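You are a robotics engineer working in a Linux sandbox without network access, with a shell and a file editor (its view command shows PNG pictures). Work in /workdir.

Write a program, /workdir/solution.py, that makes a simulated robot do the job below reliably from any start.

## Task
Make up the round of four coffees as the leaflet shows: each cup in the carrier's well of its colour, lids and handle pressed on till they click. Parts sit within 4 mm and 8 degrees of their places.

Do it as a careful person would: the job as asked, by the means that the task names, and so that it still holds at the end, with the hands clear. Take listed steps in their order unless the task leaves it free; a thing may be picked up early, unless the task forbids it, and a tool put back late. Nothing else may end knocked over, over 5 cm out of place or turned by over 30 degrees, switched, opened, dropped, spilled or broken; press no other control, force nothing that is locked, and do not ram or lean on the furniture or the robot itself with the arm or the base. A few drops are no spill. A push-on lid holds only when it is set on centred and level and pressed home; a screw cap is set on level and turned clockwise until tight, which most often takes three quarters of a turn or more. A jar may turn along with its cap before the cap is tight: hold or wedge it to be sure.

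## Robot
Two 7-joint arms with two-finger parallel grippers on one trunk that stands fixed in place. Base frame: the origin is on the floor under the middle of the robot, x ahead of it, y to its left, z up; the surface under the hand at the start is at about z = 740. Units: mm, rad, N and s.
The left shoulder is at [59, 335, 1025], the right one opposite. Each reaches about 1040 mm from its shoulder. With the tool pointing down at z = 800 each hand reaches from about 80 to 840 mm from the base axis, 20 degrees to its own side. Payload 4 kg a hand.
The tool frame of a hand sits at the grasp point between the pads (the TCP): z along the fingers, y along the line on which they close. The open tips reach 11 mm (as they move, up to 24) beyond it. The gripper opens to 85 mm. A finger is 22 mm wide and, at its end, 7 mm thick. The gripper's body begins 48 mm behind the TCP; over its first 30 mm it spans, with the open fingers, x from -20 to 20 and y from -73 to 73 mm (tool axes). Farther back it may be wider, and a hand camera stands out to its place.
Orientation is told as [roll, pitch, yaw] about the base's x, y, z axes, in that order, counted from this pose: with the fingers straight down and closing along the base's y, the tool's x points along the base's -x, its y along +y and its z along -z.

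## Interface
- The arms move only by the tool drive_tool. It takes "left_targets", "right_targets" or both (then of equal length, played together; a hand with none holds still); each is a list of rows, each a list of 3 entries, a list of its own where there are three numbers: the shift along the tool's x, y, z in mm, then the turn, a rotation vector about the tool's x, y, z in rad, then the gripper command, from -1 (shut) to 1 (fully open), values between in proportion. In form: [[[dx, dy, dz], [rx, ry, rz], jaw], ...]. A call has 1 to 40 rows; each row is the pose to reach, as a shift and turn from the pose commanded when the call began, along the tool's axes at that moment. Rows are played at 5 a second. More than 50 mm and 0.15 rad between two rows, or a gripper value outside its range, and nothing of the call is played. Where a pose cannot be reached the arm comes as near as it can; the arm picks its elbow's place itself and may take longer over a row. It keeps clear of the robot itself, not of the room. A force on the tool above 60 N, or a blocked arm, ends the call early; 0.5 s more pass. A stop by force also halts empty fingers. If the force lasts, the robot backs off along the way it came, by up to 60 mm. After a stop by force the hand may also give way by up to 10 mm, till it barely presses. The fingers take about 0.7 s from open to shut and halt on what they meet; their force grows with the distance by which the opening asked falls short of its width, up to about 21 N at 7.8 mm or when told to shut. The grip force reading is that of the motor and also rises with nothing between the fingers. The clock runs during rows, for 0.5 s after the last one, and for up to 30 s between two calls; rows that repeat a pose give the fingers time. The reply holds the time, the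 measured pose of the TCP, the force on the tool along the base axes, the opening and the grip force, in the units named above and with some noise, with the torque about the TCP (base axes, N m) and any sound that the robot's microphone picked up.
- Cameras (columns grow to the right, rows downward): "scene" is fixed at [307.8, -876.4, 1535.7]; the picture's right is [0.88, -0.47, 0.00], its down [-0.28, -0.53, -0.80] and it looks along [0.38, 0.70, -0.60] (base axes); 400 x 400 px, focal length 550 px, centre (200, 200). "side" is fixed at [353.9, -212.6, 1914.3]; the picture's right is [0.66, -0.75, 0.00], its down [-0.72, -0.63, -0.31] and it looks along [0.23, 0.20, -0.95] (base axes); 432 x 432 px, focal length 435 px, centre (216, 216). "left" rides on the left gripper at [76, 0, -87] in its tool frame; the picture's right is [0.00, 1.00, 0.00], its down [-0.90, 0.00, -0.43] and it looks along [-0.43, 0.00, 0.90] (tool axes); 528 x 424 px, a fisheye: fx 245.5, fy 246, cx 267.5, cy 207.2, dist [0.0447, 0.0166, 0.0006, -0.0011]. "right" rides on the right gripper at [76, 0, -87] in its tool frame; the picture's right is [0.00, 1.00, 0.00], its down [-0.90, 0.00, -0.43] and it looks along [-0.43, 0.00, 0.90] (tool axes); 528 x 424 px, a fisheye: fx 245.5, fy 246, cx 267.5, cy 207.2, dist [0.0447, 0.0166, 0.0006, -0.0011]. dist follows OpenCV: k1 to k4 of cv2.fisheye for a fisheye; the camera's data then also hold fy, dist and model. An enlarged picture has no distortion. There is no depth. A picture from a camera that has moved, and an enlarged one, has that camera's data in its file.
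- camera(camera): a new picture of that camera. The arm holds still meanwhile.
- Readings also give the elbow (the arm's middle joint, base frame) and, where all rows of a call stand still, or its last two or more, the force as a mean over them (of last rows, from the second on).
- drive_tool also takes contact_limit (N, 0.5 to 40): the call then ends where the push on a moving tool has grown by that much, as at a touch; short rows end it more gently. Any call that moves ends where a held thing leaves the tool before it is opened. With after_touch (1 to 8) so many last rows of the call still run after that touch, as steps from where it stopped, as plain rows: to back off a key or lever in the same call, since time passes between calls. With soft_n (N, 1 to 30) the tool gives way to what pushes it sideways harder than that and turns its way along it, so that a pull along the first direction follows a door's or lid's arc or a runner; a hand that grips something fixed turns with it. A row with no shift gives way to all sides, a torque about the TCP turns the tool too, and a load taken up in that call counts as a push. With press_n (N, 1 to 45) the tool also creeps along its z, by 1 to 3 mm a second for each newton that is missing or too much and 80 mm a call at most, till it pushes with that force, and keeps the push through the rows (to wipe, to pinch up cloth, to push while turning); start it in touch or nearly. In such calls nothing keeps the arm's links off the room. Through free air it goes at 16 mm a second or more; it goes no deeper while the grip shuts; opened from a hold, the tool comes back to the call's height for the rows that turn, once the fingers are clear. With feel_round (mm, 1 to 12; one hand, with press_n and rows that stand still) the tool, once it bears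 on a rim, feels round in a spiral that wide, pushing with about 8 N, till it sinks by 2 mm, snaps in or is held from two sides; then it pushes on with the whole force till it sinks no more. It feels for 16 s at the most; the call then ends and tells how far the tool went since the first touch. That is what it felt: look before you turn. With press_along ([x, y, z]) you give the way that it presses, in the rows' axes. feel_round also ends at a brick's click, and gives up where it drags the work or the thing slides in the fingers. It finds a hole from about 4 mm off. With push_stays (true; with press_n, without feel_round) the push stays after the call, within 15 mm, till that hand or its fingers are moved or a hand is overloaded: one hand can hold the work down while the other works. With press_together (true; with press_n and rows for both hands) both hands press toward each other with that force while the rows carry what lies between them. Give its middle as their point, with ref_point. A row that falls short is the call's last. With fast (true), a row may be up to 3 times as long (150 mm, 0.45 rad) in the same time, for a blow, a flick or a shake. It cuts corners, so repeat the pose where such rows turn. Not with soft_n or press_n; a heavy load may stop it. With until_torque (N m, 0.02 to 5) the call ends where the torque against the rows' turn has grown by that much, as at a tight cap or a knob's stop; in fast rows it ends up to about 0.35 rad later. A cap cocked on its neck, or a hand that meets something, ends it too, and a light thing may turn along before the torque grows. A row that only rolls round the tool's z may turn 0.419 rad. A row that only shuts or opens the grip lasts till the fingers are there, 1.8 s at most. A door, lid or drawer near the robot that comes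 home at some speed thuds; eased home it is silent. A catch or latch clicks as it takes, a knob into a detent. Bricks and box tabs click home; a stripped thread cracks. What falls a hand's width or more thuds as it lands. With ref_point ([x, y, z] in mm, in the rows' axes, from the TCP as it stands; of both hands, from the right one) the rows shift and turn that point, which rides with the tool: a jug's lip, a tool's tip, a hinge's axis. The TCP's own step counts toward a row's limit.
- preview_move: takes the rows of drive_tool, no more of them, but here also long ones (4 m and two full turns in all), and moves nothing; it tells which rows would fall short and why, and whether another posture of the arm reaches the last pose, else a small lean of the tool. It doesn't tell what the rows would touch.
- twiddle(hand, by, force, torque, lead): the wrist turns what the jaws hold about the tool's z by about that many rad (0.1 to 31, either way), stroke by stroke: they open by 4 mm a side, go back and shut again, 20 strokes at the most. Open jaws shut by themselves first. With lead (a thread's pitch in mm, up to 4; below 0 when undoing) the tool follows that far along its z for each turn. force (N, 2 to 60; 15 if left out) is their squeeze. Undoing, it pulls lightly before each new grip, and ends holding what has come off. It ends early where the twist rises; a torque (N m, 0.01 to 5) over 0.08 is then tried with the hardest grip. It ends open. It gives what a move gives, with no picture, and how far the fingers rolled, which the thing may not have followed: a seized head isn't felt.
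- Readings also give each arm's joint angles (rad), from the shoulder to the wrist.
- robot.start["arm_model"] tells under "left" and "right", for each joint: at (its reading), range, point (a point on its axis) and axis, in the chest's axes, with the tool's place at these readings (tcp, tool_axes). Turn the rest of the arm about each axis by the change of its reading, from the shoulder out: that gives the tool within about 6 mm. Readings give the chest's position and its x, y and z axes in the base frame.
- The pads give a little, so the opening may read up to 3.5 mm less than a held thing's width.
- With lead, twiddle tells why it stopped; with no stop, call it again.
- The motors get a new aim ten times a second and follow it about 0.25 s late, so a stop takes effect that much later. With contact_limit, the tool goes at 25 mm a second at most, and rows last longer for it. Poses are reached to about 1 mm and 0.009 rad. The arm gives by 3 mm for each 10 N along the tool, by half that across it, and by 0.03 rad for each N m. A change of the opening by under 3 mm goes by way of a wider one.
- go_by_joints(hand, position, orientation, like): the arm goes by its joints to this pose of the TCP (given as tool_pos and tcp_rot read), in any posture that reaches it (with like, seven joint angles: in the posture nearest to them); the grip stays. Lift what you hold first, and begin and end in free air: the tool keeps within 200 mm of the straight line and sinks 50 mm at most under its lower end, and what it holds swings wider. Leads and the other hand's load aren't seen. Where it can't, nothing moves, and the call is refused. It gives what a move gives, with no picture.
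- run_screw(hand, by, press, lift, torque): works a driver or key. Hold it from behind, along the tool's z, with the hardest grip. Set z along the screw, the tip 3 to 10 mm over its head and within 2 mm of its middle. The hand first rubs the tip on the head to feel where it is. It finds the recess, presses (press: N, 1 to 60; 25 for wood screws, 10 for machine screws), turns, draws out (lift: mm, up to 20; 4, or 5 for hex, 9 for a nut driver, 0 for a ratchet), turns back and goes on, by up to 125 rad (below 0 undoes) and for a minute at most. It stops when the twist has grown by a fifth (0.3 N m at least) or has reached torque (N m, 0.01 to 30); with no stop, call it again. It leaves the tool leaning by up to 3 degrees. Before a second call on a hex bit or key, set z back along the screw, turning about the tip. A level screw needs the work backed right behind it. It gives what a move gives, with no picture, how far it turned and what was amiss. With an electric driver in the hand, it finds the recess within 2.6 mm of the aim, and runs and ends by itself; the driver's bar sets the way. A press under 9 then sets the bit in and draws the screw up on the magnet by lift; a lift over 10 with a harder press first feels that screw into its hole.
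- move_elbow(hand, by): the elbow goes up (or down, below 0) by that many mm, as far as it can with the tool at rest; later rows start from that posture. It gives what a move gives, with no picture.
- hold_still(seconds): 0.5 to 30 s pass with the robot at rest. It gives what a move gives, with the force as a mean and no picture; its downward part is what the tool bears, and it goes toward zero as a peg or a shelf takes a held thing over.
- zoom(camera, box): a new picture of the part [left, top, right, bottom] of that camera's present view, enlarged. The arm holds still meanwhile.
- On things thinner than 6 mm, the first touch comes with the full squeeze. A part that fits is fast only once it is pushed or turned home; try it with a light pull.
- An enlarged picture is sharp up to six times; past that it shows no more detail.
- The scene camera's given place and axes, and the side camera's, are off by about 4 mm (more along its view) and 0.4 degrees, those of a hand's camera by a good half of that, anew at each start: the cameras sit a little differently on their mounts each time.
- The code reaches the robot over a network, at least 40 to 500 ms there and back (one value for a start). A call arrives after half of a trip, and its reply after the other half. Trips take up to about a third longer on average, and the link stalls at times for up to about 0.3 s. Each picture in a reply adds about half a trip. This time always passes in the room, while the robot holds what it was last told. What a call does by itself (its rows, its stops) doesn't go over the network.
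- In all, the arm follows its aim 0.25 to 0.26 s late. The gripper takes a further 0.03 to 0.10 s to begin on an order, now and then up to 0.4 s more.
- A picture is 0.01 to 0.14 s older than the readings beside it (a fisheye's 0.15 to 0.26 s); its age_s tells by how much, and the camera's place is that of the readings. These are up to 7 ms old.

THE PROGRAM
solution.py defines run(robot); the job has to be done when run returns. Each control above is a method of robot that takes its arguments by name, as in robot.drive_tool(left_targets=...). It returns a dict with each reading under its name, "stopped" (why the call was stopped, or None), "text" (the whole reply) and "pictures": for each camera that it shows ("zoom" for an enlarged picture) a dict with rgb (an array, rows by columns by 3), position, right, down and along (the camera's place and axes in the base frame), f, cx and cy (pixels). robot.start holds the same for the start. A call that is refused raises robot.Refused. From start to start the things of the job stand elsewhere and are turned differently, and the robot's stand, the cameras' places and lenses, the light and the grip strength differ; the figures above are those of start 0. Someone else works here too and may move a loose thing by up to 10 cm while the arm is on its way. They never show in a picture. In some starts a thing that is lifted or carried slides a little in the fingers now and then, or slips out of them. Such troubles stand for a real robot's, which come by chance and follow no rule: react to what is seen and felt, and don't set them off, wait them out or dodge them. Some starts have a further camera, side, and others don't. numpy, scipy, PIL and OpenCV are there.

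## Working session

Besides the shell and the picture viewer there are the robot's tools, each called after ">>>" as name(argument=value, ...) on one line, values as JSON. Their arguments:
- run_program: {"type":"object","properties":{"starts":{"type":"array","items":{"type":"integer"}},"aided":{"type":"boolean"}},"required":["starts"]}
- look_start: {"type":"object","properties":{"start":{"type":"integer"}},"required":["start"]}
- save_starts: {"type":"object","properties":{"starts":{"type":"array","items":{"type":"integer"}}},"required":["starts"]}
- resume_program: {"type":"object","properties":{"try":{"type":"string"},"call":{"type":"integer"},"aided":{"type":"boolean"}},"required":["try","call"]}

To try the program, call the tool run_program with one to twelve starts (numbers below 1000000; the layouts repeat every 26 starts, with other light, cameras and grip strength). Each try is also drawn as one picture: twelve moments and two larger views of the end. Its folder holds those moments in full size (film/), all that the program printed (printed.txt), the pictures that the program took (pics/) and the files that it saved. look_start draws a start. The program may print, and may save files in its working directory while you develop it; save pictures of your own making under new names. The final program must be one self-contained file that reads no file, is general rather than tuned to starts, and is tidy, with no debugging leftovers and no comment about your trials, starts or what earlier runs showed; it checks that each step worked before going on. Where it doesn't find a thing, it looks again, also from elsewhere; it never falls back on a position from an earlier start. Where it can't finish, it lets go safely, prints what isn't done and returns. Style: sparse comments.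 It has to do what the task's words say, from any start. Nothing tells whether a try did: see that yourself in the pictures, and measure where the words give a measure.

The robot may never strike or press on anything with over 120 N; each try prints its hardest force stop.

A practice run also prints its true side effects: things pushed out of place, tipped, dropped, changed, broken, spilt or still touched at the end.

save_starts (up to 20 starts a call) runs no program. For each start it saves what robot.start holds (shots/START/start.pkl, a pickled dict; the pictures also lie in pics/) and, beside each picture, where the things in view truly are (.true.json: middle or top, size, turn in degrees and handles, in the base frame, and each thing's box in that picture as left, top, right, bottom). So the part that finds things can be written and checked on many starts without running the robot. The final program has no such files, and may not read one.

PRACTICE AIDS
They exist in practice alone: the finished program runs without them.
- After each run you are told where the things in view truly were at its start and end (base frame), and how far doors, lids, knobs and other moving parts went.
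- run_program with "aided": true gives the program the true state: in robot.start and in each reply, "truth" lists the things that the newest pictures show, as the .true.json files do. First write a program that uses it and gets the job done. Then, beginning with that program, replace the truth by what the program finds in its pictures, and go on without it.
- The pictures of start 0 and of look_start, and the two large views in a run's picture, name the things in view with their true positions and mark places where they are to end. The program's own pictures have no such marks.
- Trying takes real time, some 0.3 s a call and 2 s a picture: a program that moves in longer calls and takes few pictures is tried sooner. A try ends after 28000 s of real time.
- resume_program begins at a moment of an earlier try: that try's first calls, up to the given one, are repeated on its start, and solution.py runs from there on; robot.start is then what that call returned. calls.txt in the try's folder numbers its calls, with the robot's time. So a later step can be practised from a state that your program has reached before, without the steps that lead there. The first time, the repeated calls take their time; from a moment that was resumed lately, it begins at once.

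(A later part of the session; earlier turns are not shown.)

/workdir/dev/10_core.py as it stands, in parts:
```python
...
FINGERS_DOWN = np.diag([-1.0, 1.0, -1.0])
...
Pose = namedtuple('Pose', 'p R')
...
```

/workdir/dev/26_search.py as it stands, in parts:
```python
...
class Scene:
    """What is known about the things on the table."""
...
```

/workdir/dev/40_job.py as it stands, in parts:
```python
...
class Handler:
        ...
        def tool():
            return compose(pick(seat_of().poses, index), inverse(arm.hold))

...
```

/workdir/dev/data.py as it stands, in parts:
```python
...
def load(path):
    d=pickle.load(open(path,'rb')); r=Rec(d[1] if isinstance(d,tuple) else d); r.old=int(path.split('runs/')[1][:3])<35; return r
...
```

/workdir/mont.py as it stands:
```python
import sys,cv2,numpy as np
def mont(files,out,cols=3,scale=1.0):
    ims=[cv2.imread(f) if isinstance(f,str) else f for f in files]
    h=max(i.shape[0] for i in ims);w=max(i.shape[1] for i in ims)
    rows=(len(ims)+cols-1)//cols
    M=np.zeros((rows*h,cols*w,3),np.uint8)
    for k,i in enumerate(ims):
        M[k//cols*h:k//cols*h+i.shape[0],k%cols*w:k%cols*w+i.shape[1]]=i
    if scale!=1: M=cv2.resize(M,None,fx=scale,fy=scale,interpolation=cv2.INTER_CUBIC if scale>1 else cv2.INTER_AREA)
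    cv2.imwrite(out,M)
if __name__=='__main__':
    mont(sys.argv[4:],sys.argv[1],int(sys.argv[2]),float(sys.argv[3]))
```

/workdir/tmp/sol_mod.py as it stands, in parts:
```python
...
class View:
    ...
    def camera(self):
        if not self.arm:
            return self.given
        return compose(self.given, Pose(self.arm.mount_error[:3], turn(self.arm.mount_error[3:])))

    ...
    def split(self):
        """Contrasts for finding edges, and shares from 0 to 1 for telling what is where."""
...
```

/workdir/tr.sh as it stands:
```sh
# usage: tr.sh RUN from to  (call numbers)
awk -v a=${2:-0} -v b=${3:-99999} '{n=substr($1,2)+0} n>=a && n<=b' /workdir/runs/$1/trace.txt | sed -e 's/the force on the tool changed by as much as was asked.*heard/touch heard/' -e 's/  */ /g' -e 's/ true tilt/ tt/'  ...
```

View /workdir/runs/036_start2/film.png

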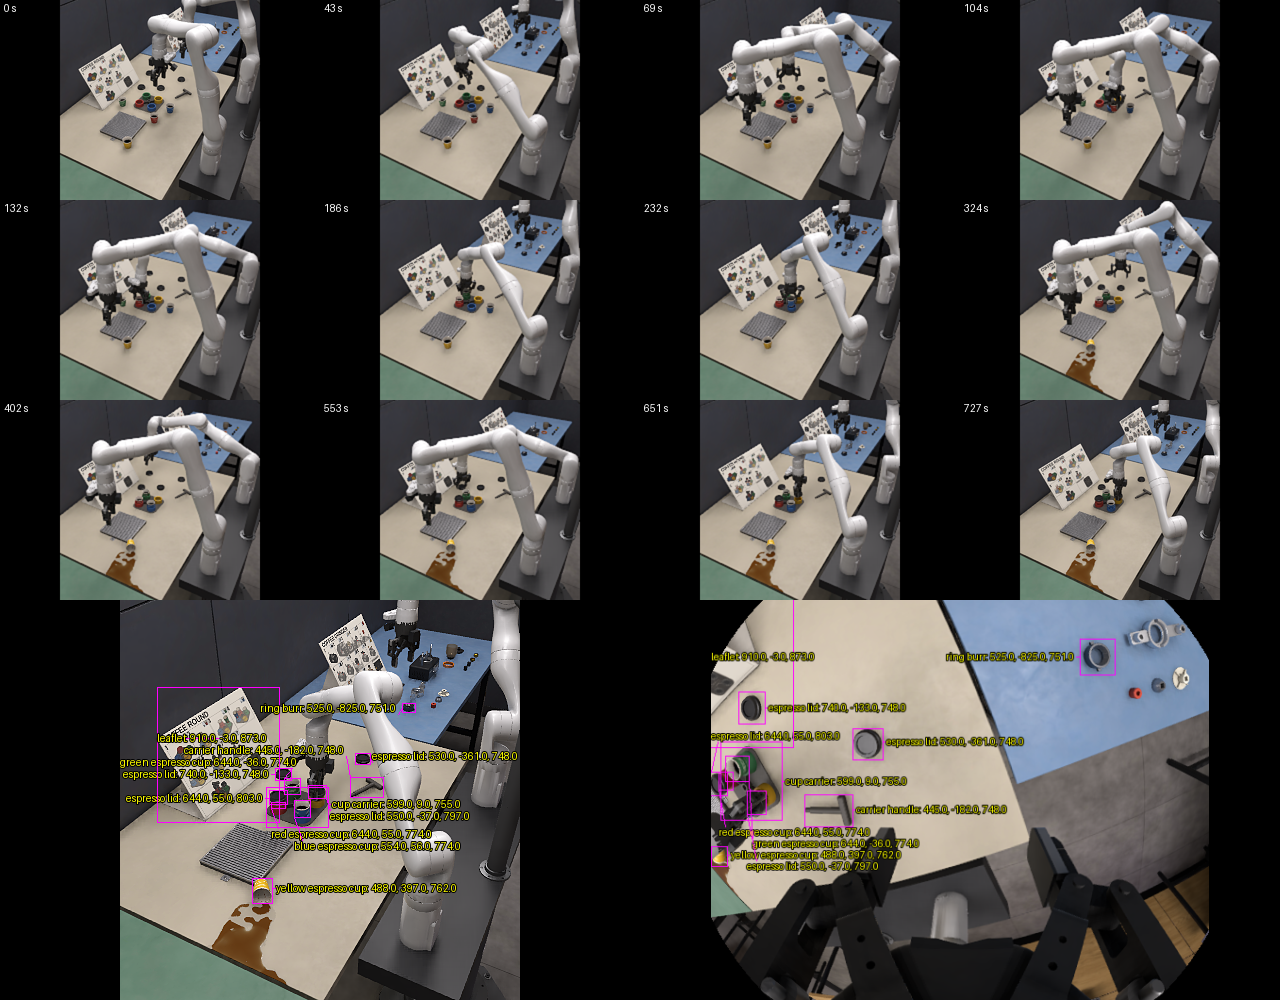

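```bash
cd /workdir && W=170 sh tr.sh 028_start2 145 185; paste <(sed -n '145,183p' runs/028_start2/calls.txt) <(sed -n '145,183p' runs/036_start2/calls.txt); ls runs/036_start2/pics | head -80 | tr '\n' ' '
```

```text
[145 249s] jaw 66.0 -> 66.3 grip 0.0 (550.9 53.2 792.1) F (0.4 0.0 0.2)
[148 253s] pic 29 left
[148 253s] measure True sup 0.77/447 carrier (597.0 6.9 755.5) tilt 0.0 yaw -89.5 ERR (-1.0 -0.1 0.5) tt 0 yaw -90.0
[148 253s] measure True sup 0.92/113 blue cup (549.8 52.1 773.5) tilt 0.0 ERR (-0.2 0.1 -0.5) tt 0 yaw -135.0
[148 253s] == serve yellow cup cpu 25
[150 260s] at left (504 399 849) yaw (-101) tilt (0) j (0.2 0.6 0.6 1.8 -0.4 0.9 -0.8)
[152 261s] pic 30 left
[152 261s] measure True sup 0.38/128 yellow cup (505.4 398.9 767.0) tilt 0.0 ERR (-0.6 -0.1 0.0) tt 0 yaw 178.0
[156 268s] pic 31 left
[156 268s] measure True sup 0.19/94 yellow cup (505.6 399.2 767.0) tilt 0.0 ERR (-0.4 0.2 0.0) tt 0 yaw 178.0
[159 273s] jaw 0 -> 49.4 grip 43.8 (505.7 399.4 782.2) F (-0.1 0.6 -0.7)
[162 278s] pic 32 left
[162 278s] hold sup 0.68/0 (-0.2 -0.0 -11.8) open 49.4 yellow cup (505.4 398.2 861.3) tilt 0.0 ERR (0.4 0.2 -0.7) tt 0 yaw 178.0
[164 288s] at left (506 -70 875) yaw (-146) tilt (0) j (0.9 0.8 0.4 1.2 -0.3 1.2 -1.1)
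[166 289s] pic 33 left
[166 289s] hold sup 0.88/68 (-1.3 -0.1 -13.1) open 49.4 yellow cup (503.8 -70.1 861.0) tilt 2.9 ERR (-0.2 -0.1 -0.0) tt 3 yaw 135.0
[166 289s] measure True sup 0.84/371 carrier (597.1 6.6 755.5) tilt 0.0 yaw -89.5 ERR (-0.9 -0.4 0.5) tt 0 yaw -90.0
[166 289s] measure True sup 0.75/85 lid (530.4 -360.4 748.0) tilt 0.0 ERR (0.4 0.6 0.0) tt 0 yaw -1.0
[166 289s] measure True sup 1.00/93 lid (612.5 -187.4 748.0) tilt 0.0 ERR (-0.5 0.6 0.0) tt 0 yaw 141.0
[166 289s] seated red cup (642.0 53.0 773.5) tilt 0.0 ERR (-0.0 0.0 -0.5) tt 0 yaw -25.0 off well (-0.5 0.2 -0.0)
[166 289s] seated green cup (642.8 -38.8 773.5) tilt 0.0 ERR (-0.2 0.2 -0.5) tt 0 yaw 93.0 off well (-0.4 -0.0 0.0)
[166 289s] seated blue cup (549.8 51.6 773.5) tilt 0.0 ERR (-0.2 -0.4 -0.5) tt 0 yaw -135.0 off well (-1.1 -0.4 0.0)
[168 292s] at left (553 -39 874) yaw (-146) tilt (3) j (0.8 0.8 0.4 1.1 -0.3 1.1 -1.0)
[172 298s] pic 34 left
[172 298s] hold sup 0.72/0 (-1.3 -0.1 -13.1) open 49.4 yellow cup (551.3 -40.0 806.6) tilt 0.1 ERR (0.3 -0.0 -0.4) tt 0 yaw 135.0
[172 298s] stayed True
[177 307s]  row 12 (left hand): touch  (553.1 -39.7 793.0) F (0.0 -0.5 0.8) open 49.4
[177 307s] inserted (-0.1 -0.2 5.6)
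[179 308s] pic 35 left
[179 308s] hold sup 0.68/0 (-1.3 -0.1 -13.1) open 49.4 yellow cup (551.6 -39.8 779.1) tilt 0.1 ERR (-0.4 0.2 -0.9) tt 0 yaw 135.0
[179 308s] stayed True
[180 311s] jaw 66.0 -> 65.9 grip 0.0 (553.2 -39.7 793.1) F (0.0 0.1 -0.7)
[183 314s] pic 36 left
[183 314s] measure True sup 0.61/352 carrier (597.1 7.0 755.5) tilt 0.0 yaw -89.2 ERR (-0.9 -0.0 0.5) tt 0 yaw -90.0
[183 314s] measure True sup 0.86/113 yellow cup (550.7 -38.4 773.5) tilt 0.0 ERR (-0.3 -0.4 -0.5) tt 0 yaw 135.0
[183 314s] == cover cpu 31
[185 320s] at left (470 540 1080) yaw (-157) tilt (0) j (-0.1 0.4 0.5 1.3 -0.2 1.5 0.2)
145 249.0 s drive_tool	145 246.5 s drive_tool
146 251.1 s drive_tool	146 248.4 s drive_tool
147 252.7 s hold_still	147 250.0 s hold_still
148 253.0 s camera	148 250.4 s camera
149 254.6 s preview_move	149 251.9 s preview_move
150 259.5 s drive_tool	150 256.8 s drive_tool
151 261.1 s hold_still	151 258.4 s hold_still
152 261.5 s camera	152 258.8 s camera
153 263.2 s drive_tool	153 260.6 s drive_tool
154 266.8 s drive_tool	154 263.9 s drive_tool
155 268.3 s hold_still	155 265.5 s hold_still
156 268.6 s camera	156 265.8 s camera
157 270.4 s drive_tool	157 267.6 s drive_tool
158 271.4 s drive_tool	158 268.6 s drive_tool
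159 273.3 s drive_tool	159 270.5 s drive_tool
160 276.9 s drive_tool	160 274.5 s drive_tool
161 278.4 s hold_still	161 276.0 s hold_still
162 278.8 s camera	162 276.2 s camera
163 283.0 s preview_move	163 280.4 s preview_move
164 287.5 s drive_tool	164 285.1 s drive_tool
165 289.0 s hold_still	165 286.6 s hold_still
166 289.4 s camera	166 287.0 s camera
167 290.7 s preview_move	167 288.3 s preview_move
168 292.4 s drive_tool	168 290.0 s drive_tool
169 293.7 s drive_tool	169 291.2 s drive_tool
170 296.8 s drive_tool	170 294.1 s drive_tool
171 298.4 s hold_still	171 295.8 s hold_still
172 298.8 s camera	172 296.2 s camera
173 300.4 s drive_tool	173 297.8 s drive_tool
174 301.5 s drive_tool	174 298.9 s drive_tool
175 302.5 s drive_tool	175 299.9 s drive_tool
176 303.6 s drive_tool	176 301.0 s drive_tool
177 306.8 s drive_tool	177 304.6 s drive_tool
178 308.4 s hold_still	178 306.2 s hold_still
179 308.7 s camera	179 306.5 s camera
180 310.7 s drive_tool	180 308.9 s drive_tool
181 312.9 s drive_tool	181 310.8 s drive_tool
182 314.4 s hold_still	182 312.3 s hold_still
183 314.7 s camera	183 312.7 s camera
219_left.json 219_left.png 227_right.json 227_right.png 231_right.json 231_right.png 237_right.json 237_right.png 267_right.json 267_right.png 271_right.json 271_right.png 279_right.json 279_right.png 284_right.json 284_right.png 290_right.json 290_right.png 302_right.json 302_right.png 306_right.json 306_right.png 314_right.json 314_right.png 318_right.json 318_right.png 324_right.json 324_right.png 337_right.json 337_right.png 343_right.json 343_right.png 354_right.json 354_right.png 360_right.json 360_right.png 375_right.json 375_right.png 379_right.json 379_right.png 389_right.json 389_right.png 407_left.json 407_left.png 413_left.json 413_left.png 423_left.json 423_left.png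 429_left.json 429_left.png 439_left.json 439_left.png 445_left.json 445_left.png 459_left.json 459_left.png 465_left.json 465_left.png 477_left.json 477_left.png 483_left.json 483_left.png 
```

```bash
cd /workdir && cat > solution.py <<'E'
def run(robot):
    s = robot.start
    print(s['left_tool_pos'], s['left_tcp_rot'], s['left_opening'], s['left_grip_force'])
    r = robot.camera(camera='left')
    print([(o['name'], o['centre'], o['tilt']) for o in r['truth'] if 'yellow' in o['name']])
E
```

```text
(no output)
```

>>> resume_program(try="036_start2", call=159, aided=true)

```text
start 2: the program ran to its end; ended at 271 s after 1 calls; force stops 0; side effects: round cup yellow is still touched; picture: runs/037_start2/film.png
truly, at the start (base frame, mm): cup carrier middle [598.0, 7.0, 755.0], turned -90.0 degrees; red espresso cup middle [479.0, 148.0, 767.0], turned -17.0 degrees; green espresso cup middle [744.0, 101.0, 767.0], turned 105.0 degrees; blue espresso cup middle [437.0, 16.0, 767.0], turned -154.0 degrees; yellow espresso cup middle [506.0, 399.0, 767.0], turned 178.0 degrees; espresso lid middle [788.0, -326.0, 748.0], turned 104.0 degrees; espresso lid middle [530.0, -361.0, 748.0], turned -1.0 degrees; espresso lid middle [741.0, -131.0, 748.0], turned 175.0 degrees; espresso lid middle [613.0, -188.0, 748.0], turned 141.0 degrees; carrier handle middle [445.0, -182.0, 748.0], turned -22.0 degrees
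truly, at the end (base frame, mm): cup carrier middle [598.0, 7.0, 755.0], turned -90.0 degrees; red espresso cup middle [643.0, 54.0, 774.0], turned -25.0 degrees; green espresso cup middle [645.0, -38.0, 774.0], turned 92.0 degrees; blue espresso cup middle [553.0, 53.0, 774.0], turned -142.0 degrees; yellow espresso cup middle [506.0, 399.0, 767.0], turned 178.0 degrees; espresso lid middle [788.0, -326.0, 748.0], turned 104.0 degrees; espresso lid middle [530.0, -361.0, 748.0], turned -1.0 degrees; espresso lid middle [741.0, -131.0, 748.0], turned 175.0 degrees; espresso lid middle [613.0, -188.0, 748.0], turned 141.0 degrees; carrier handle middle [445.0, -182.0, 748.0], turned -22.0 degrees; ring burr middle [525.0, -825.0, 751.0], turned -90.0 degrees
[505.8, 399.7, 782.7] [-0.007, 0.004, -1.758] 49.5 43.5
[('yellow espresso cup', [506.0, 399.0, 767.0], 0)]
```

>>> resume_program(try="036_start2", call=160, aided=true)

```text
start 2: the program ran to its end; ended at 275 s after 1 calls; force stops 0; side effects: round cup yellow is still touched; picture: runs/038_start2/film.png
truly, at the start (base frame, mm): cup carrier middle [598.0, 7.0, 755.0], turned -90.0 degrees; red espresso cup middle [479.0, 148.0, 767.0], turned -17.0 degrees; green espresso cup middle [744.0, 101.0, 767.0], turned 105.0 degrees; blue espresso cup middle [437.0, 16.0, 767.0], turned -154.0 degrees; yellow espresso cup middle [506.0, 399.0, 767.0], turned 178.0 degrees; espresso lid middle [788.0, -326.0, 748.0], turned 104.0 degrees; espresso lid middle [530.0, -361.0, 748.0], turned -1.0 degrees; espresso lid middle [741.0, -131.0, 748.0], turned 175.0 degrees; espresso lid middle [613.0, -188.0, 748.0], turned 141.0 degrees; carrier handle middle [445.0, -182.0, 748.0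], turned -22.0 degrees
truly, at the end (base frame, mm): cup carrier middle [598.0, 7.0, 755.0], turned -90.0 degrees; red espresso cup middle [643.0, 54.0, 774.0], turned -25.0 degrees; green espresso cup middle [645.0, -38.0, 774.0], turned 92.0 degrees; blue espresso cup middle [553.0, 53.0, 774.0], turned -142.0 degrees; yellow espresso cup middle [505.0, 399.0, 861.0], turned 178.0 degrees; espresso lid middle [788.0, -326.0, 748.0], turned 104.0 degrees; espresso lid middle [530.0, -361.0, 748.0], turned -1.0 degrees; espresso lid middle [741.0, -131.0, 748.0], turned 175.0 degrees; espresso lid middle [613.0, -188.0, 748.0], turned 141.0 degrees; carrier handle middle [445.0, -182.0, 748.0], turned -22.0 degrees; ring burr middle [525.0, -825.0, 751.0], turned -90.0 degrees
[505.4, 399.3, 877.0] [-0.005, 0.004, -1.758] 49.8 43.7
[('yellow espresso cup', [505.0, 399.0, 861.0], 0)]
```

>>> resume_program(try="036_start2", call=164, aided=true)

```text
start 2: the program ran to its end; ended at 285 s after 1 calls; force stops 0; side effects: round cup yellow is still touched; picture: runs/039_start2/film.png
truly, at the start (base frame, mm): cup carrier middle [598.0, 7.0, 755.0], turned -90.0 degrees; red espresso cup middle [479.0, 148.0, 767.0], turned -17.0 degrees; green espresso cup middle [744.0, 101.0, 767.0], turned 105.0 degrees; blue espresso cup middle [437.0, 16.0, 767.0], turned -154.0 degrees; yellow espresso cup middle [506.0, 399.0, 767.0], turned 178.0 degrees; espresso lid middle [788.0, -326.0, 748.0], turned 104.0 degrees; espresso lid middle [530.0, -361.0, 748.0], turned -1.0 degrees; espresso lid middle [741.0, -131.0, 748.0], turned 175.0 degrees; espresso lid middle [613.0, -188.0, 748.0], turned 141.0 degrees; carrier handle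 middle [445.0, -182.0, 748.0], turned -22.0 degrees
truly, at the end (base frame, mm): cup carrier middle [598.0, 7.0, 755.0], turned -90.0 degrees; red espresso cup middle [643.0, 54.0, 774.0], turned -25.0 degrees; green espresso cup middle [645.0, -38.0, 774.0], turned 92.0 degrees; blue espresso cup middle [553.0, 53.0, 774.0], turned -142.0 degrees; yellow espresso cup middle [509.0, -71.0, 860.0], turned 133.0 degrees; espresso lid middle [788.0, -326.0, 748.0], turned 104.0 degrees; espresso lid middle [530.0, -361.0, 748.0], turned -1.0 degrees; espresso lid middle [741.0, -131.0, 748.0], turned 175.0 degrees; espresso lid middle [613.0, -188.0, 748.0], turned 141.0 degrees; carrier handle middle [445.0, -182.0, 748.0], turned -22.0 degrees; leaflet middle [910.0, -3.0, 873.0], turned -93.0 degrees; ring burr middle [525.0, -825.0, 751.0], turned -90.0 degrees
[509.7, -69.8, 874.8] [0.002, -0.002, -2.541] 49.8 43.7
[('yellow espresso cup', [509.0, -71.0, 859.0], 1)]
```

>>> resume_program(try="028_start2", call=183, aided=true)

```text
start 2: the program ran to its end; ended at 314 s after 1 calls; force stops 0; side effects: spilled 35 ml or g; something was spilt; picture: runs/040_start2/film.png
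truly, at the start (base frame, mm): cup carrier middle [598.0, 7.0, 755.0], turned -90.0 degrees; red espresso cup middle [479.0, 148.0, 767.0], turned -17.0 degrees; green espresso cup middle [744.0, 101.0, 767.0], turned 105.0 degrees; blue espresso cup middle [437.0, 16.0, 767.0], turned -154.0 degrees; yellow espresso cup middle [506.0, 399.0, 767.0], turned 178.0 degrees; espresso lid middle [788.0, -326.0, 748.0], turned 104.0 degrees; espresso lid middle [530.0, -361.0, 748.0], turned -1.0 degrees; espresso lid middle [741.0, -131.0, 748.0], turned 175.0 degrees; espresso lid middle [613.0, -188.0, 748.0], turned 141.0 degrees; carrier handle middle [445.0, -182.0, 748.0], turned -22.0 degrees
truly, at the end (base frame, mm): cup carrier middle [599.0, 9.0, 755.0], turned -91.0 degrees; red espresso cup middle [644.0, 55.0, 774.0], turned -26.0 degrees; green espresso cup middle [644.0, -36.0, 774.0], turned 91.0 degrees; blue espresso cup middle [554.0, 56.0, 774.0], turned -142.0 degrees; yellow espresso cup middle [488.0, 397.0, 762.0], turned -157.0 degrees; espresso lid middle [788.0, -326.0, 748.0], turned 104.0 degrees; espresso lid middle [530.0, -361.0, 748.0], turned -1.0 degrees; espresso lid middle [741.0, -131.0, 748.0], turned 175.0 degrees; espresso lid middle [613.0, -188.0, 748.0], turned 141.0 degrees; carrier handle middle [445.0, -182.0, 748.0], turned -22.0 degrees; leaflet middle [910.0, -3.0, 873.0], turned -93.0 degrees; ring burr middle [525.0, -825.0, 751.0], turned -90.0 degrees
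[556.6, -39.3, 843.8] [0.049, 0.0, -2.548] 66.2 0.0
[('yellow espresso cup', [488.0, 397.0, 762.0], 82)]
```

>>> resume_program(try="028_start2", call=163, aided=true)

```text
start 2: the program ran to its end; ended at 281 s after 1 calls; force stops 0; side effects: round cup yellow is still touched; picture: runs/041_start2/film.png
truly, at the start (base frame, mm): cup carrier middle [598.0, 7.0, 755.0], turned -90.0 degrees; red espresso cup middle [479.0, 148.0, 767.0], turned -17.0 degrees; green espresso cup middle [744.0, 101.0, 767.0], turned 105.0 degrees; blue espresso cup middle [437.0, 16.0, 767.0], turned -154.0 degrees; yellow espresso cup middle [506.0, 399.0, 767.0], turned 178.0 degrees; espresso lid middle [788.0, -326.0, 748.0], turned 104.0 degrees; espresso lid middle [530.0, -361.0, 748.0], turned -1.0 degrees; espresso lid middle [741.0, -131.0, 748.0], turned 175.0 degrees; espresso lid middle [613.0, -188.0, 748.0], turned 141.0 degrees; carrier handle middle [445.0, -182.0, 748.0], turned -22.0 degrees
truly, at the end (base frame, mm): cup carrier middle [598.0, 7.0, 755.0], turned -90.0 degrees; red espresso cup middle [643.0, 54.0, 774.0], turned -25.0 degrees; green espresso cup middle [645.0, -38.0, 774.0], turned 92.0 degrees; blue espresso cup middle [553.0, 53.0, 774.0], turned -142.0 degrees; yellow espresso cup middle [505.0, 399.0, 861.0], turned 178.0 degrees; espresso lid middle [788.0, -326.0, 748.0], turned 104.0 degrees; espresso lid middle [530.0, -361.0, 748.0], turned -1.0 degrees; espresso lid middle [741.0, -131.0, 748.0], turned 175.0 degrees; espresso lid middle [613.0, -188.0, 748.0], turned 141.0 degrees; carrier handle middle [445.0, -182.0, 748.0], turned -22.0 degrees; ring burr middle [525.0, -825.0, 751.0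], turned -90.0 degrees
[505.3, 399.2, 876.7] [-0.005, 0.004, -1.758] 49.8 43.7
[('yellow espresso cup', [505.0, 399.0, 861.0], 0)]
```

```bash
cd /workdir && ls runs/040_start2/film runs/039_start2/film; paste <(sed -n '150,165p' runs/040_start2/calls.txt) <(sed -n '150,165p' runs/039_start2/calls.txt) <(sed -n '150,165p' runs/041_start2/calls.txt)
```

```text
runs/039_start2/film:
00_269s.png
01_269s.png
02_269s.png
03_285s.png
04_285s.png
05_285s.png
06_285s.png
07_285s.png
08_285s.png
09_285s.png
10_285s.png
11_285s.png

runs/040_start2/film:
00_312s.png
01_312s.png
02_312s.png
03_312s.png
04_312s.png
05_312s.png
06_314s.png
07_314s.png
08_314s.png
09_314s.png
10_314s.png
11_314s.png
150 259.5 s drive_tool	150 256.8 s drive_tool	150 259.5 s drive_tool
151 261.1 s hold_still	151 258.4 s hold_still	151 261.1 s hold_still
152 261.5 s camera	152 258.8 s camera	152 261.5 s camera
153 263.2 s drive_tool	153 260.6 s drive_tool	153 263.2 s drive_tool
154 266.8 s drive_tool	154 263.9 s drive_tool	154 266.8 s drive_tool
155 268.3 s hold_still	155 265.5 s hold_still	155 268.3 s hold_still
156 268.6 s camera	156 265.8 s camera	156 268.6 s camera
157 270.4 s drive_tool	157 267.6 s drive_tool	157 270.4 s drive_tool
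158 271.4 s drive_tool	158 268.6 s drive_tool	158 271.4 s drive_tool
159 273.3 s drive_tool	159 270.5 s drive_tool	159 270.5 s drive_tool
160 276.9 s drive_tool	160 274.1 s drive_tool	160 274.1 s drive_tool
161 278.4 s hold_still	161 275.6 s hold_still	161 275.6 s hold_still
162 278.8 s camera	162 275.8 s camera	162 275.8 s camera
163 283.0 s preview_move	163 280.1 s preview_move	163 280.1 s preview_move
164 287.5 s drive_tool	164 284.5 s drive_tool	164 280.4 s camera
165 289.0 s hold_still	165 284.9 s camera	
```

```bash
cd /workdir && export PYTHONPATH=dev:tmp:$PYTHONPATH OMP_NUM_THREADS=1 OPENBLAS_NUM_THREADS=1; cat tmp/exp_t.py | head -40; cat > tmp/g1.py <<'E'
from data import *
import re
def stats(p):
    log=pickle.load(open(p,'rb')); names=[t.name for t in Scene().things]; seq={}; F=0; key=None; n=0
    for l in log:
        h=l['cam']; ld=l['arms'][h][1]
        if ld is None: key=None; continue
        if key is None or key[1]!=ld: n+=1; key=(n,ld)
        st=l['state']; tool=Pose(np.array(st[h+'_tool_pos']),Rotation.from_euler('xyz',st[h+'_tcp_rot']).as_matrix()@FINGERS_DOWN)
        nm=names[ld]; want=nm.split()[0]+' espresso cup' if 'cup' in nm else 'lid' if nm=='lid' else 'handle'
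        c=[t for t in l['truth'] or [] if want in t['name']]
        if not c: continue
        t=min(c,key=lambda t:np.linalg.norm(t['centre']-tool.p))
        seq.setdefault(key,[]).append(((t['centre']-tool.p)@tool.R,t['tilt'])); F=max(F,st[h+'_grip_force'])
    out=[]
    for (n,ld),s in seq.items():
        s=s[:3]; d=max(np.linalg.norm(x[0]-s[0][0]) for x in s); t=max(x[1] for x in s[:2]) if ld<10 else 0
        out.append(f"{names[ld][0]}{d:.0f}"+(f"/{t}" if t>1 else '')+('*' if d>2.5 else ''))
    print(p.split('/')[1],f'{F:.0f}N',' '.join(out))
for p in sorted(sum((glob.glob(f'runs/{k}*/log.pkl') for k in sys.argv[1:]),[])): stats(p)
E
python3 tmp/g1.py 016 017 018 019 028
```

```text
import numpy as np
DZ, JAW, STEP = PARAMS
def run(robot):
    j = 2 * JAW / 85 - 1; o = 2 * 76 / 85 - 1
    def show(tag, r):
        t = robot.camera(camera='left')['truth']
        c = [o for o in t if 'yellow' in o['name']]
        print(tag, r['clock'], r['left_tool_pos'], 'open', r['left_opening'], r['left_grip_force'], 'F', r['left_ft_force'], r['stopped'], r.get('heard'), [(o['centre'], o['tilt']) for o in c])
    if DZ: robot.drive_tool(left_targets=[[[0, 0, DZ], [0, 0, 0], o]] * 2)
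    show('grip', robot.drive_tool(left_targets=[[[0, 0, 0], [0, 0, 0], j]] * 4))
    n = int(np.ceil(60 / STEP))
    show('lift', robot.drive_tool(left_targets=[[[0, 0, -STEP * (i + 1)], [0, 0, 0], j] for i in range(n)]))
    show('up', robot.drive_tool(left_targets=[[[0, 0, -10 * (i + 1)], [0, 0, 0], j] for i in range(5)]))
    show('over', robot.drive_tool(left_targets=[[[-20 * (i + 1), 0, 0], [0, 0, 0], j] for i in range(10)]))
    show('end', robot.hold_still(seconds=3))
016_start1 37N r1 g1 b1 y1 l1 l1 l1 l0 h1
016_start3 25N r1 g1 b1 y1 l1 l1 l1 l1 h1
016_start4 28N r1 g3* b1 y1 l1 l1 l1 l1/4 h1
016_start6 30N r1/2 r1 g3/5* b1 y1/2 l1/2 l0 l1/5 l1 l1 h2
016_start7 25N r1 g1 b1 y1 l1 l1 l1 l1 h1
016_start8 40N r1 g1 b1 y1 l1 l1 l1 l1 h1
017_start10 28N r0 g1 b1 y1 l1 l1 l1 l1 h1
017_start11 31N r1 g1 b1 y1 l0/3 l1 l1 l3/2* l1 h0
017_start13 30N r0/2 g1 b1 y1 l1 l1 l1 l1 h1
017_start14 32N r0 g1 b1 y0 l1 l0 l1 l1 h1
017_start9 26N r1 g1 b0 y1 l1 l1 l1 l1 l1 l1
018_start15 35N r1 g1 b1 y1 l1 l1 l1 l1 h0
018_start16 23N r1 g1 b1 y1 l1 l1 l1 l1 h0
018_start17 35N r0 g1 b1/6 y1 l1 l1 l1 l1 h1
018_start18 40N r1 g1 b1 y1/2 l1 l5* l1 l1 h1
018_start19 26N r1 g1 b1 y0 l1/2 l1 l1 l1 h0
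018_start9 26N r1 g1 b1 y1 l1 l1 l1 l1 h1
019_start26 26N r1 g1 b1 y1 l0 l1 l1 l1 h1
019_start27 45N r1 g1 b1 y1 l1 l1 l0 l1 h1
019_start28 22N r0 g1 b1 y1 l1 l1 l1 l1 h0
019_start29 36N r1 g1 b1 y1/2 l1 l1 l1 l1 h1
019_start30 23N r1 g1 b3/5* y1 l1 l1 l1 l1 h1
019_start31 23N r1 g1 b1
019_start32 36N r0 g1 b1 y1 l1/2 l1 l1 l0 h1
019_start33 40N r1 g1 b1 y3/3* l1 l4* l1 l1 h1
019_start34 30N r1 g1 b1 y1 l1 l1 l1 l2 h1
019_start35 26N r1 g1 b1 y1 l1 l1 l1 l1 h1
019_start36 24N r1 g1 b1 y1 l1 l1 l1 l1 h1
019_start37 27N r1 g1 b1 y1 l1 l1 l2/3 l1 h1
028_start2 44N r1 g1 b1 y2/3 l1 l1 l1 l1 h1
028_start30 23N r1/4 g1 b1 y1 l1 l0 l1 l1 h1
028_start31 23N r1 g1 b1 y1/3 l1 l1 l1 l1 h1
028_start38 37N r1 g1 b1 y1 l1 l1 l1 l1 h1
028_start39 36N r1 g1/2 b1 y1 l1 l1 l0 l1 h1
028_start40 30N r1 g1 b1 y0 l1/2 l1 l0 l2 h1
028_start41 28N r1 g1 b1 y1 l1 l1 l1 l1 h0
028_start6 30N r1 g1 b1 y1 l0 l1 l1 l1 l1/180
```

```bash
cd /workdir && for r in runs/02[0-7]*; do echo "== $r $(grep -m1 'DZ, JAW' $r/solution.py)"; cut -c1-200 $r/printed.txt | head -7; done; W=170 sh tr.sh 019_start30 158 170 | tail -7;  W=170 sh tr.sh 019_start31 160 172 | tail -7; W=170 sh tr.sh 028_start31 348 356
```

```text
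== runs/020_start30 
start 222.2 [479.0, 66.5, 797.8] open 49.9 22.2 F [0.4, -0.5, -0.4] None None [([479.0, 66.0, 767.0], 0)]
0 223.1 [479.2, 67.6, 803.7] open 49.9 22.2 F [-0.2, 0.0, -0.4] None None [([479.0, 67.0, 774.0], 0)]
1 224.0 [479.4, 66.2, 810.8] open 49.9 22.7 F [0.2, 0.6, 0.6] None None [([479.0, 66.0, 780.0], 0)]
2 224.9 [480.7, 67.3, 817.8] open 49.9 22.5 F [-0.7, 0.2, -0.1] None None [([480.0, 67.0, 787.0], 0)]
3 225.9 [481.6, 66.8, 827.2] open 42.4 1.5 F [-1.3, 0.2, 0.0] None None [([491.0, 62.0, 767.0], 0)]
4 227.0 [480.9, 66.0, 828.9] open 0.1 15.5 F [0.0, 0.0, -0.7] stopped in row 1 (left hand): the held thing left the tool; the commanded pose is now the measured one None [([491.0, 62.0, 767.0], 0)]
== runs/021_start30 DZ, JAW, STEP = 8, 41, 4
grip 222.3 [479.4, 66.9, 789.8] open 49.1 22.4 F [0.8, 0.0, 0.1] None None [([479.0, 66.0, 767.0], 1)]
lift 225.4 [479.0, 66.6, 832.2] open 41.2 0.0 F [-0.5, 0.4, 0.2] stopped in row 12 (left hand): the held thing left the tool; the commanded pose is now the measured one None [([483.0, 64.0, 767.0], 0)
end 229.1 [478.9, 66.6, 832.1] open 41.2 0.0 F [0.2, 0.4, -0.4] None None [([483.0, 64.0, 767.0], 0)]
== runs/022_start31 DZ, JAW, STEP = 0, 41, 4
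grip 248.5 [664.9, 247.9, 812.5] open 50.0 22.6 F [0.0, -0.2, 0.5] None None [([666.0, 249.0, 785.0], 0)]
lift 252.7 [656.8, 242.8, 872.2] open 49.6 22.8 F [0.4, -0.6, 1.1] None None [([659.0, 243.0, 829.0], 1)]
end 256.7 [656.9, 242.8, 872.2] open 49.6 22.9 F [-0.1, 0.5, -0.4] None None [([659.0, 243.0, 829.0], 1)]
== runs/023_start31 DZ, JAW, STEP = 8, 0, 20
grip 249.6 [665.9, 247.9, 805.3] open 49.6 23.1 F [0.0, -0.9, -0.4] None None [([666.0, 248.0, 785.0], 0)]
lift 251.3 [658.8, 244.3, 865.1] open 49.2 21.3 F [0.6, 1.0, -0.6] None None [([659.0, 243.0, 846.0], 4)]
end 255.3 [658.6, 244.3, 864.2] open 49.2 22.0 F [0.1, -0.1, -0.5] None None [([659.0, 243.0, 846.0], 4)]
== runs/024_start31 DZ, JAW, STEP = 8, 41, 4
grip 249.7 [665.9, 247.9, 805.3] open 49.6 22.7 F [0.0, -0.9, -0.4] None None [([666.0, 248.0, 785.0], 0)]
lift 253.7 [658.2, 243.6, 864.1] open 49.6 22.4 F [0.3, 1.1, -0.7] None None [([658.0, 244.0, 844.0], 0)]
end 257.7 [658.0, 243.9, 863.4] open 49.6 22.1 F [-0.8, 0.1, -0.5] None None [([658.0, 244.0, 844.0], 0)]
== runs/025_start30 DZ, JAW, STEP = 15, 41, 4
grip 222.3 [479.1, 66.7, 782.6] open 49.1 22.4 F [0.7, -0.2, -0.1] None None [([479.0, 66.0, 767.0], 0)]
lift 226.0 [477.8, 66.2, 841.8] open 49.1 22.1 F [-0.2, 0.6, -0.3] None None [([477.0, 66.0, 826.0], 0)]
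end 229.8 [477.8, 66.2, 841.5] open 49.1 22.4 F [0.7, 0.0, -0.7] None None [([477.0, 66.0, 826.0], 0)]
== runs/026_start30 DZ, JAW, STEP = 15, 0, 20
grip 222.3 [479.5, 66.6, 783.5] open 49.1 22.7 F [-0.4, -0.6, 3.1] None None [([479.0, 66.0, 767.0], 0)]
lift 223.7 [480.0, 68.1, 842.1] open 49.1 22.7 F [-0.4, 0.5, -0.1] None None [([479.0, 68.0, 826.0], 0)]
up 225.4 [481.6, 67.3, 893.3] open 49.1 22.9 F [0.0, 0.2, -0.1] None None [([481.0, 67.0, 877.0], 0)]
over 228.3 [590.5, 233.5, 892.3] open 49.1 22.4 F [0.0, 0.5, -1.5] None None [([590.0, 233.0, 876.0], 0)]
end 232.0 [590.4, 233.1, 892.5] open 49.1 22.8 F [0.1, 0.5, 0.0] None None [([590.0, 233.0, 876.0], 0)]
== runs/027_start30 DZ, JAW, STEP = 12, 41, 4
grip 222.3 [479.0, 66.4, 786.1] open 49.1 22.4 F [0.6, -0.1, -0.1] None None [([478.0, 65.0, 767.0], 0)]
lift 226.1 [478.5, 66.2, 844.6] open 49.1 21.9 F [-0.2, 0.6, -0.3] None None [([479.0, 64.0, 827.0], 2)]
up 227.8 [480.9, 67.2, 895.2] open 49.1 22.0 F [0.2, -0.9, 0.1] None None [([481.0, 66.0, 877.0], 2)]
over 230.5 [590.0, 232.5, 894.4] open 49.1 22.3 F [-0.2, -0.6, -0.2] None None [([590.0, 231.0, 877.0], 2)]
end 234.2 [590.6, 233.4, 895.5] open 49.1 22.3 F [0.1, 0.5, 0.0] None None [([591.0, 231.0, 877.0], 2)]
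[161 215s] pic 31 left
[161 215s] measure True sup 0.19/130 yellow cup (478.9 66.0 767.0) tilt 0.0 ERR (-0.1 0.0 0.0) tt 0 yaw -97.0
[166 220s] jaw 0 -> 49.5 grip 22.6 (479.0 66.1 796.5) F (0.2 0.6 0.6)
[167 223s]  row 7 (left hand): the held thing left the tool; the commanded pose is now the measured one  (477.7 65.7 888.3) F (-0.8 -0.2 -0.7) open 0.1
[167 223s] SETBACK the left hand was stopped on its way
[169 225s] jaw 20.1 -> 19.9 grip 0.1 (477.7 65.7 888.1) F (0.3 -0.9 -0.3)
[169 225s] == serve yellow cup cpu 20
[162 246s] pic 31 left
[162 246s] measure True sup 0.54/131 yellow cup (665.4 248.6 784.0) tilt 0.0 ERR (-0.6 0.6 -1.0) tt 0 yaw -153.0
[168 254s] jaw 0 -> 49.7 grip 22.9 (665.0 248.1 813.0) F (0.6 0.5 0.1)
[169 256s]  row 6 (left hand): the held thing left the tool; the commanded pose is now the measured one  (665.8 247.5 888.3) F (-0.6 0.1 0.4) open 0.0
[169 256s] SETBACK the left hand was stopped on its way
[171 259s] jaw 20.0 -> 19.9 grip 0.1 (665.8 247.5 888.2) F (0.9 -0.4 0.2)
[171 259s] == serve yellow cup cpu 23
[350 531s] pic 62 right
[350 531s] measure True sup 0.78/118 handle (478.8 -314.7 748.0) tilt 90.0 ERR (0.8 0.3 0.0) tt 90 yaw -22.0
[352 534s] jaw 0 -> 15.7 grip 22.8 (471.3 -333.7 767.9) F (-1.1 0.1 0.7)
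[353 538s]  row 14 (right hand): the held thing left the tool; the commanded pose is now the measured one heard: thud (472.0 -333.9 861.6) F (-0.3 0.0 -0.4) open 0.0
[353 538s] SETBACK the right hand was stopped on its way
[355 541s] jaw 20.0 -> 20.1 grip 0.1 (471.9 -333.8 861.6) F (0.2 0.7 0.3)
[355 541s] == stand_handle cpu 48
```

```bash
cd /workdir && cat > tmp/exp_c.py <<'E'
import numpy as np
DZ, JAW, N = PARAMS
def run(robot):
    j = 2 * JAW / 85 - 1; o = 2 * 76 / 85 - 1
    def go(zs, jaw): return robot.drive_tool(left_targets=[[[0, 0, -float(z)], [0, 0, 0], jaw] for z in zs])
    def show(r):
        c = [o for o in robot.camera(camera='left')['truth'] if 'yellow' in o['name']][0]
        d = np.array(c['centre']) - r['left_tool_pos']
        return f"{d[0]:.0f},{d[1]:.0f},{d[2]:.0f}/{c['tilt']} {r['left_opening']:.1f}" + (' STOP' if r['stopped'] else ''), r['left_opening'] < 40
    for k in range(N):
        out = []
        if k or DZ or JAW:
            go([0] * 3, o)
            if k == 0: go([-DZ] * 2, o)
            go([0] * 3, j)
        for step in (lambda: go(np.linspace(0, 95, 15)[1:], j), lambda: robot.hold_still(seconds=6)):
            s, lost = show(step()); out.append(s)
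        print(k, ' | '.join(out))
        if lost: return
        go(np.linspace(0, -95, 15)[1:], j)
E
sed 's/PARAMS/0, 0, 8/' tmp/exp_c.py > solution.py
```

```text
(no output)
```

>>> resume_program(try="036_start2", call=159, aided=true)

```text
start 2: the program ran to its end; ended at 419 s after 54 calls; force stops 0; side effects: round cup yellow is still touched; picture: runs/042_start2/film.png
truly, at the start (base frame, mm): cup carrier middle [598.0, 7.0, 755.0], turned -90.0 degrees; red espresso cup middle [479.0, 148.0, 767.0], turned -17.0 degrees; green espresso cup middle [744.0, 101.0, 767.0], turned 105.0 degrees; blue espresso cup middle [437.0, 16.0, 767.0], turned -154.0 degrees; yellow espresso cup middle [506.0, 399.0, 767.0], turned 178.0 degrees; espresso lid middle [788.0, -326.0, 748.0], turned 104.0 degrees; espresso lid middle [530.0, -361.0, 748.0], turned -1.0 degrees; espresso lid middle [741.0, -131.0, 748.0], turned 175.0 degrees; espresso lid middle [613.0, -188.0, 748.0], turned 141.0 degrees; carrier handle middle [445.0, -182.0, 748.0], turned -22.0 degrees
truly, at the end (base frame, mm): cup carrier middle [598.0, 7.0, 755.0], turned -90.0 degrees; red espresso cup middle [643.0, 54.0, 774.0], turned -25.0 degrees; green espresso cup middle [645.0, -38.0, 774.0], turned 92.0 degrees; blue espresso cup middle [553.0, 53.0, 774.0], turned -142.0 degrees; yellow espresso cup middle [506.0, 401.0, 768.0], turned -178.0 degrees; espresso lid middle [788.0, -326.0, 748.0], turned 104.0 degrees; espresso lid middle [530.0, -361.0, 748.0], turned -1.0 degrees; espresso lid middle [741.0, -131.0, 748.0], turned 175.0 degrees; espresso lid middle [613.0, -188.0, 748.0], turned 141.0 degrees; carrier handle middle [445.0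, -182.0, 748.0], turned -22.0 degrees; ring burr middle [525.0, -825.0, 751.0], turned -90.0 degrees
0 0,-1,-16/0 49.5 | 0,-1,-16/0 49.5
1 0,0,-15/0 49.6 | 0,0,-14/0 49.6
2 1,0,-15/2 49.5 | 1,0,-15/2 49.5
3 0,0,-17/1 49.4 | -1,0,-16/1 49.4
4 -0,-0,-16/0 49.0 | -0,-0,-15/0 49.0
5 0,1,-15/0 48.7 | 0,1,-16/0 48.7
6 0,1,-16/0 48.8 | 0,0,-15/0 48.8
7 -1,1,-29/2 49.5 | -1,1,-30/2 49.5
```

```bash
cd /workdir && cat > tmp/exp_c.py <<'E'
import numpy as np
DZ, JAW, N = PARAMS
def run(robot):
    j = 2 * JAW / 85 - 1; o = 2 * 76 / 85 - 1
    def go(zs, jaw, x=0): return robot.drive_tool(left_targets=[[[x, 0, -float(z)], [0, 0, 0], jaw] for z in zs])
    def show(r):
        c = [o for o in robot.camera(camera='left')['truth'] if 'yellow' in o['name']][0]
        d = np.array(c['centre']) - r['left_tool_pos']
        return f"{d[2]:.0f}/{c['tilt']} {r['left_opening']:.1f}" + (f" STOP at {r['left_tool_pos'][2]}" if r['stopped'] else ''), r['left_opening'] < 40 or r['stopped']
    out = []
    for k in range(N):
        go([0] * 3, o)
        if k == 0: go([-DZ] * 2, o)
        go([0] * 3, j)
        r = go(np.linspace(0, 95, 15)[1:], j)
        if not r['stopped']: r = robot.hold_still(seconds=3)
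        s, lost = show(r); out.append(s)
        if lost: break
        go(np.linspace(0, -95, 10)[1:], j)
    print(' | '.join(out))
E
sed 's/PARAMS/0, 0, 40/' tmp/exp_c.py > solution.py
```

```text
(no output)
```

>>> resume_program(try="036_start2", call=159, aided=true)

```text
start 2: the program ran to its end; ended at 872 s after 241 calls; force stops 0; side effects: round cup yellow is still touched; picture: runs/043_start2/film.png
truly, at the start (base frame, mm): cup carrier middle [598.0, 7.0, 755.0], turned -90.0 degrees; red espresso cup middle [479.0, 148.0, 767.0], turned -17.0 degrees; green espresso cup middle [744.0, 101.0, 767.0], turned 105.0 degrees; blue espresso cup middle [437.0, 16.0, 767.0], turned -154.0 degrees; yellow espresso cup middle [506.0, 399.0, 767.0], turned 178.0 degrees; espresso lid middle [788.0, -326.0, 748.0], turned 104.0 degrees; espresso lid middle [530.0, -361.0, 748.0], turned -1.0 degrees; espresso lid middle [741.0, -131.0, 748.0], turned 175.0 degrees; espresso lid middle [613.0, -188.0, 748.0], turned 141.0 degrees; carrier handle middle [445.0, -182.0, 748.0], turned -22.0 degrees
truly, at the end (base frame, mm): cup carrier middle [598.0, 7.0, 755.0], turned -90.0 degrees; red espresso cup middle [643.0, 54.0, 774.0], turned -25.0 degrees; green espresso cup middle [645.0, -38.0, 774.0], turned 92.0 degrees; blue espresso cup middle [553.0, 53.0, 774.0], turned -142.0 degrees; yellow espresso cup middle [505.0, 398.0, 767.0], turned -179.0 degrees; espresso lid middle [788.0, -326.0, 748.0], turned 104.0 degrees; espresso lid middle [530.0, -361.0, 748.0], turned -1.0 degrees; espresso lid middle [741.0, -131.0, 748.0], turned 175.0 degrees; espresso lid middle [613.0, -188.0, 748.0], turned 141.0 degrees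; carrier handle middle [445.0, -182.0, 748.0], turned -22.0 degrees; ring burr middle [525.0, -825.0, 751.0], turned -90.0 degrees
-16/0 49.6 | -16/0 49.5 | -16/0 49.4 | -15/0 49.9 | -15/0 49.5 | -15/0 49.9 | -15/0 49.3 | -15/0 49.6 | -16/0 49.7 | -15/0 49.6 | -16/0 49.4 | -16/0 49.3 | -27/2 49.2 | -25/1 49.1 | -25/0 49.1 | -25/0 49.3 | -25/0 49.1 | -25/0 49.0 | -25/0 49.2 | -25/1 49.0 | -24/0 49.3 | -25/1 49.5 | -24/0 49.5 | -23/0 49.2 | -23/0 49.1 | -23/0 49.0 | -24/0 49.3 | -32/1 49.2 | -25/1 49.1 | -26/0 49.3 | -26/0 48.9 | -25/0 49.2 | -25/0 49.3 | -25/0 49.2 | -24/0 49.3 | -25/0 49.4 | -25/0 49.1 | -23/4 48.5 | -24/1 49.2 | -24/1 49.0
```

```bash
cd /workdir && sed 's/PARAMS/7.5, 0, 40/' tmp/exp_c.py > solution.py
```

```text
(no output)
```

>>> resume_program(try="036_start2", call=159, aided=true)

```text
start 2: the program ran to its end; ended at 458 s after 77 calls; force stops 0; side effects: spilled 5 ml or g; something was spilt; picture: runs/044_start2/film.png
truly, at the start (base frame, mm): cup carrier middle [598.0, 7.0, 755.0], turned -90.0 degrees; red espresso cup middle [479.0, 148.0, 767.0], turned -17.0 degrees; green espresso cup middle [744.0, 101.0, 767.0], turned 105.0 degrees; blue espresso cup middle [437.0, 16.0, 767.0], turned -154.0 degrees; yellow espresso cup middle [506.0, 399.0, 767.0], turned 178.0 degrees; espresso lid middle [788.0, -326.0, 748.0], turned 104.0 degrees; espresso lid middle [530.0, -361.0, 748.0], turned -1.0 degrees; espresso lid middle [741.0, -131.0, 748.0], turned 175.0 degrees; espresso lid middle [613.0, -188.0, 748.0], turned 141.0 degrees; carrier handle middle [445.0, -182.0, 748.0], turned -22.0 degrees
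truly, at the end (base frame, mm): cup carrier middle [598.0, 7.0, 755.0], turned -90.0 degrees; red espresso cup middle [643.0, 54.0, 774.0], turned -25.0 degrees; green espresso cup middle [645.0, -38.0, 774.0], turned 92.0 degrees; blue espresso cup middle [553.0, 53.0, 774.0], turned -142.0 degrees; yellow espresso cup middle [523.0, 404.0, 767.0], turned -161.0 degrees; espresso lid middle [788.0, -326.0, 748.0], turned 104.0 degrees; espresso lid middle [530.0, -361.0, 748.0], turned -1.0 degrees; espresso lid middle [741.0, -131.0, 748.0], turned 175.0 degrees; espresso lid middle [613.0, -188.0, 748.0], turned 141.0 degrees; carrier handle middle [445.0, -182.0, 748.0], turned -22.0 degrees; ring burr middle [525.0, -825.0, 751.0], turned -90.0 degrees
-7/0 49.9 | -7/0 50.1 | -7/0 50.7 | -7/0 50.7 | -7/0 50.6 | -6/0 49.9 | -7/0 50.3 | -7/0 50.4 | -8/0 50.5 | -7/0 50.0 | -8/0 50.1 | -7/0 49.8 | -103/0 0.0 STOP at 870.0
```

```bash
cd /workdir && sed -n '228,240p' runs/043_start2/calls.txt; cat > tmp/exp_e.py <<'E'
import numpy as np
DZ, JAW, N = PARAMS
def run(robot):
    j = 2 * JAW / 85 - 1; o = 2 * 76 / 85 - 1
    def go(zs, jaw, x=0): return robot.drive_tool(left_targets=[[[x, 0, -float(z)], [0, 0, 0], jaw] for z in zs])
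    def show():
        r = robot.camera(camera='left')
        c = [o for o in r['truth'] if 'yellow' in o['name']][0]
        d = np.array(c['centre']) - r['left_tool_pos']
        return f"{r['clock']:.1f} h{r['left_tool_pos'][2] - 782:.0f} {d[2]:.0f}/{c['tilt']} {r['left_opening']:.1f} {r['left_grip_force']:.0f}N"
    go([0] * 3, o); go([-DZ] * 2, o); go([0] * 3, j)
    out = [show()]
    for k in range(N):
        r = go([10 if k < 9 else 0], j); out.append(show())
        if r['stopped']: break
    print(' | '.join(out))
E
sed 's/PARAMS/0, 0, 16/' tmp/exp_e.py > solution.py
```

```text
228 433.9 s drive_tool
229 437.6 s drive_tool
230 441.4 s hold_still
231 441.8 s camera
232 444.6 s drive_tool
233 446.5 s drive_tool
234 448.4 s drive_tool
235 452.0 s drive_tool
236 455.9 s hold_still
237 456.2 s camera
238 459.2 s drive_tool
239 461.9 s drive_tool
240 463.7 s drive_tool
```

>>> resume_program(try="043_start2", call=232, aided=true)

```text
start 2: the program crashed; ended at 449 s after 4 calls; force stops 0; side effects: round cup yellow is still touched; picture: runs/045_start2/film.png
truly, at the start (base frame, mm): cup carrier middle [598.0, 7.0, 755.0], turned -90.0 degrees; red espresso cup middle [479.0, 148.0, 767.0], turned -17.0 degrees; green espresso cup middle [744.0, 101.0, 767.0], turned 105.0 degrees; blue espresso cup middle [437.0, 16.0, 767.0], turned -154.0 degrees; yellow espresso cup middle [506.0, 399.0, 767.0], turned 178.0 degrees; espresso lid middle [788.0, -326.0, 748.0], turned 104.0 degrees; espresso lid middle [530.0, -361.0, 748.0], turned -1.0 degrees; espresso lid middle [741.0, -131.0, 748.0], turned 175.0 degrees; espresso lid middle [613.0, -188.0, 748.0], turned 141.0 degrees; carrier handle middle [445.0, -182.0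, 748.0], turned -22.0 degrees
truly, at the end (base frame, mm): cup carrier middle [598.0, 7.0, 755.0], turned -90.0 degrees; red espresso cup middle [643.0, 54.0, 774.0], turned -25.0 degrees; green espresso cup middle [645.0, -38.0, 774.0], turned 92.0 degrees; blue espresso cup middle [553.0, 53.0, 774.0], turned -142.0 degrees; yellow espresso cup middle [505.0, 400.0, 767.0], turned -178.0 degrees; espresso lid middle [788.0, -326.0, 748.0], turned 104.0 degrees; espresso lid middle [530.0, -361.0, 748.0], turned -1.0 degrees; espresso lid middle [741.0, -131.0, 748.0], turned 175.0 degrees; espresso lid middle [613.0, -188.0, 748.0], turned 141.0 degrees; carrier handle middle [445.0, -182.0, 748.0], turned -22.0 degrees; ring burr middle [525.0, -825.0, 751.0], turned -90.0 degrees
Traceback (most recent call last):
  File "solution.py", line 12, in run
    out = [show()]
           ~~~~^^
  File "solution.py", line 9, in show
    d = np.array(c['centre']) - r['left_tool_pos']
                                ~^^^^^^^^^^^^^^^^^
KeyError: 'left_tool_pos'
```

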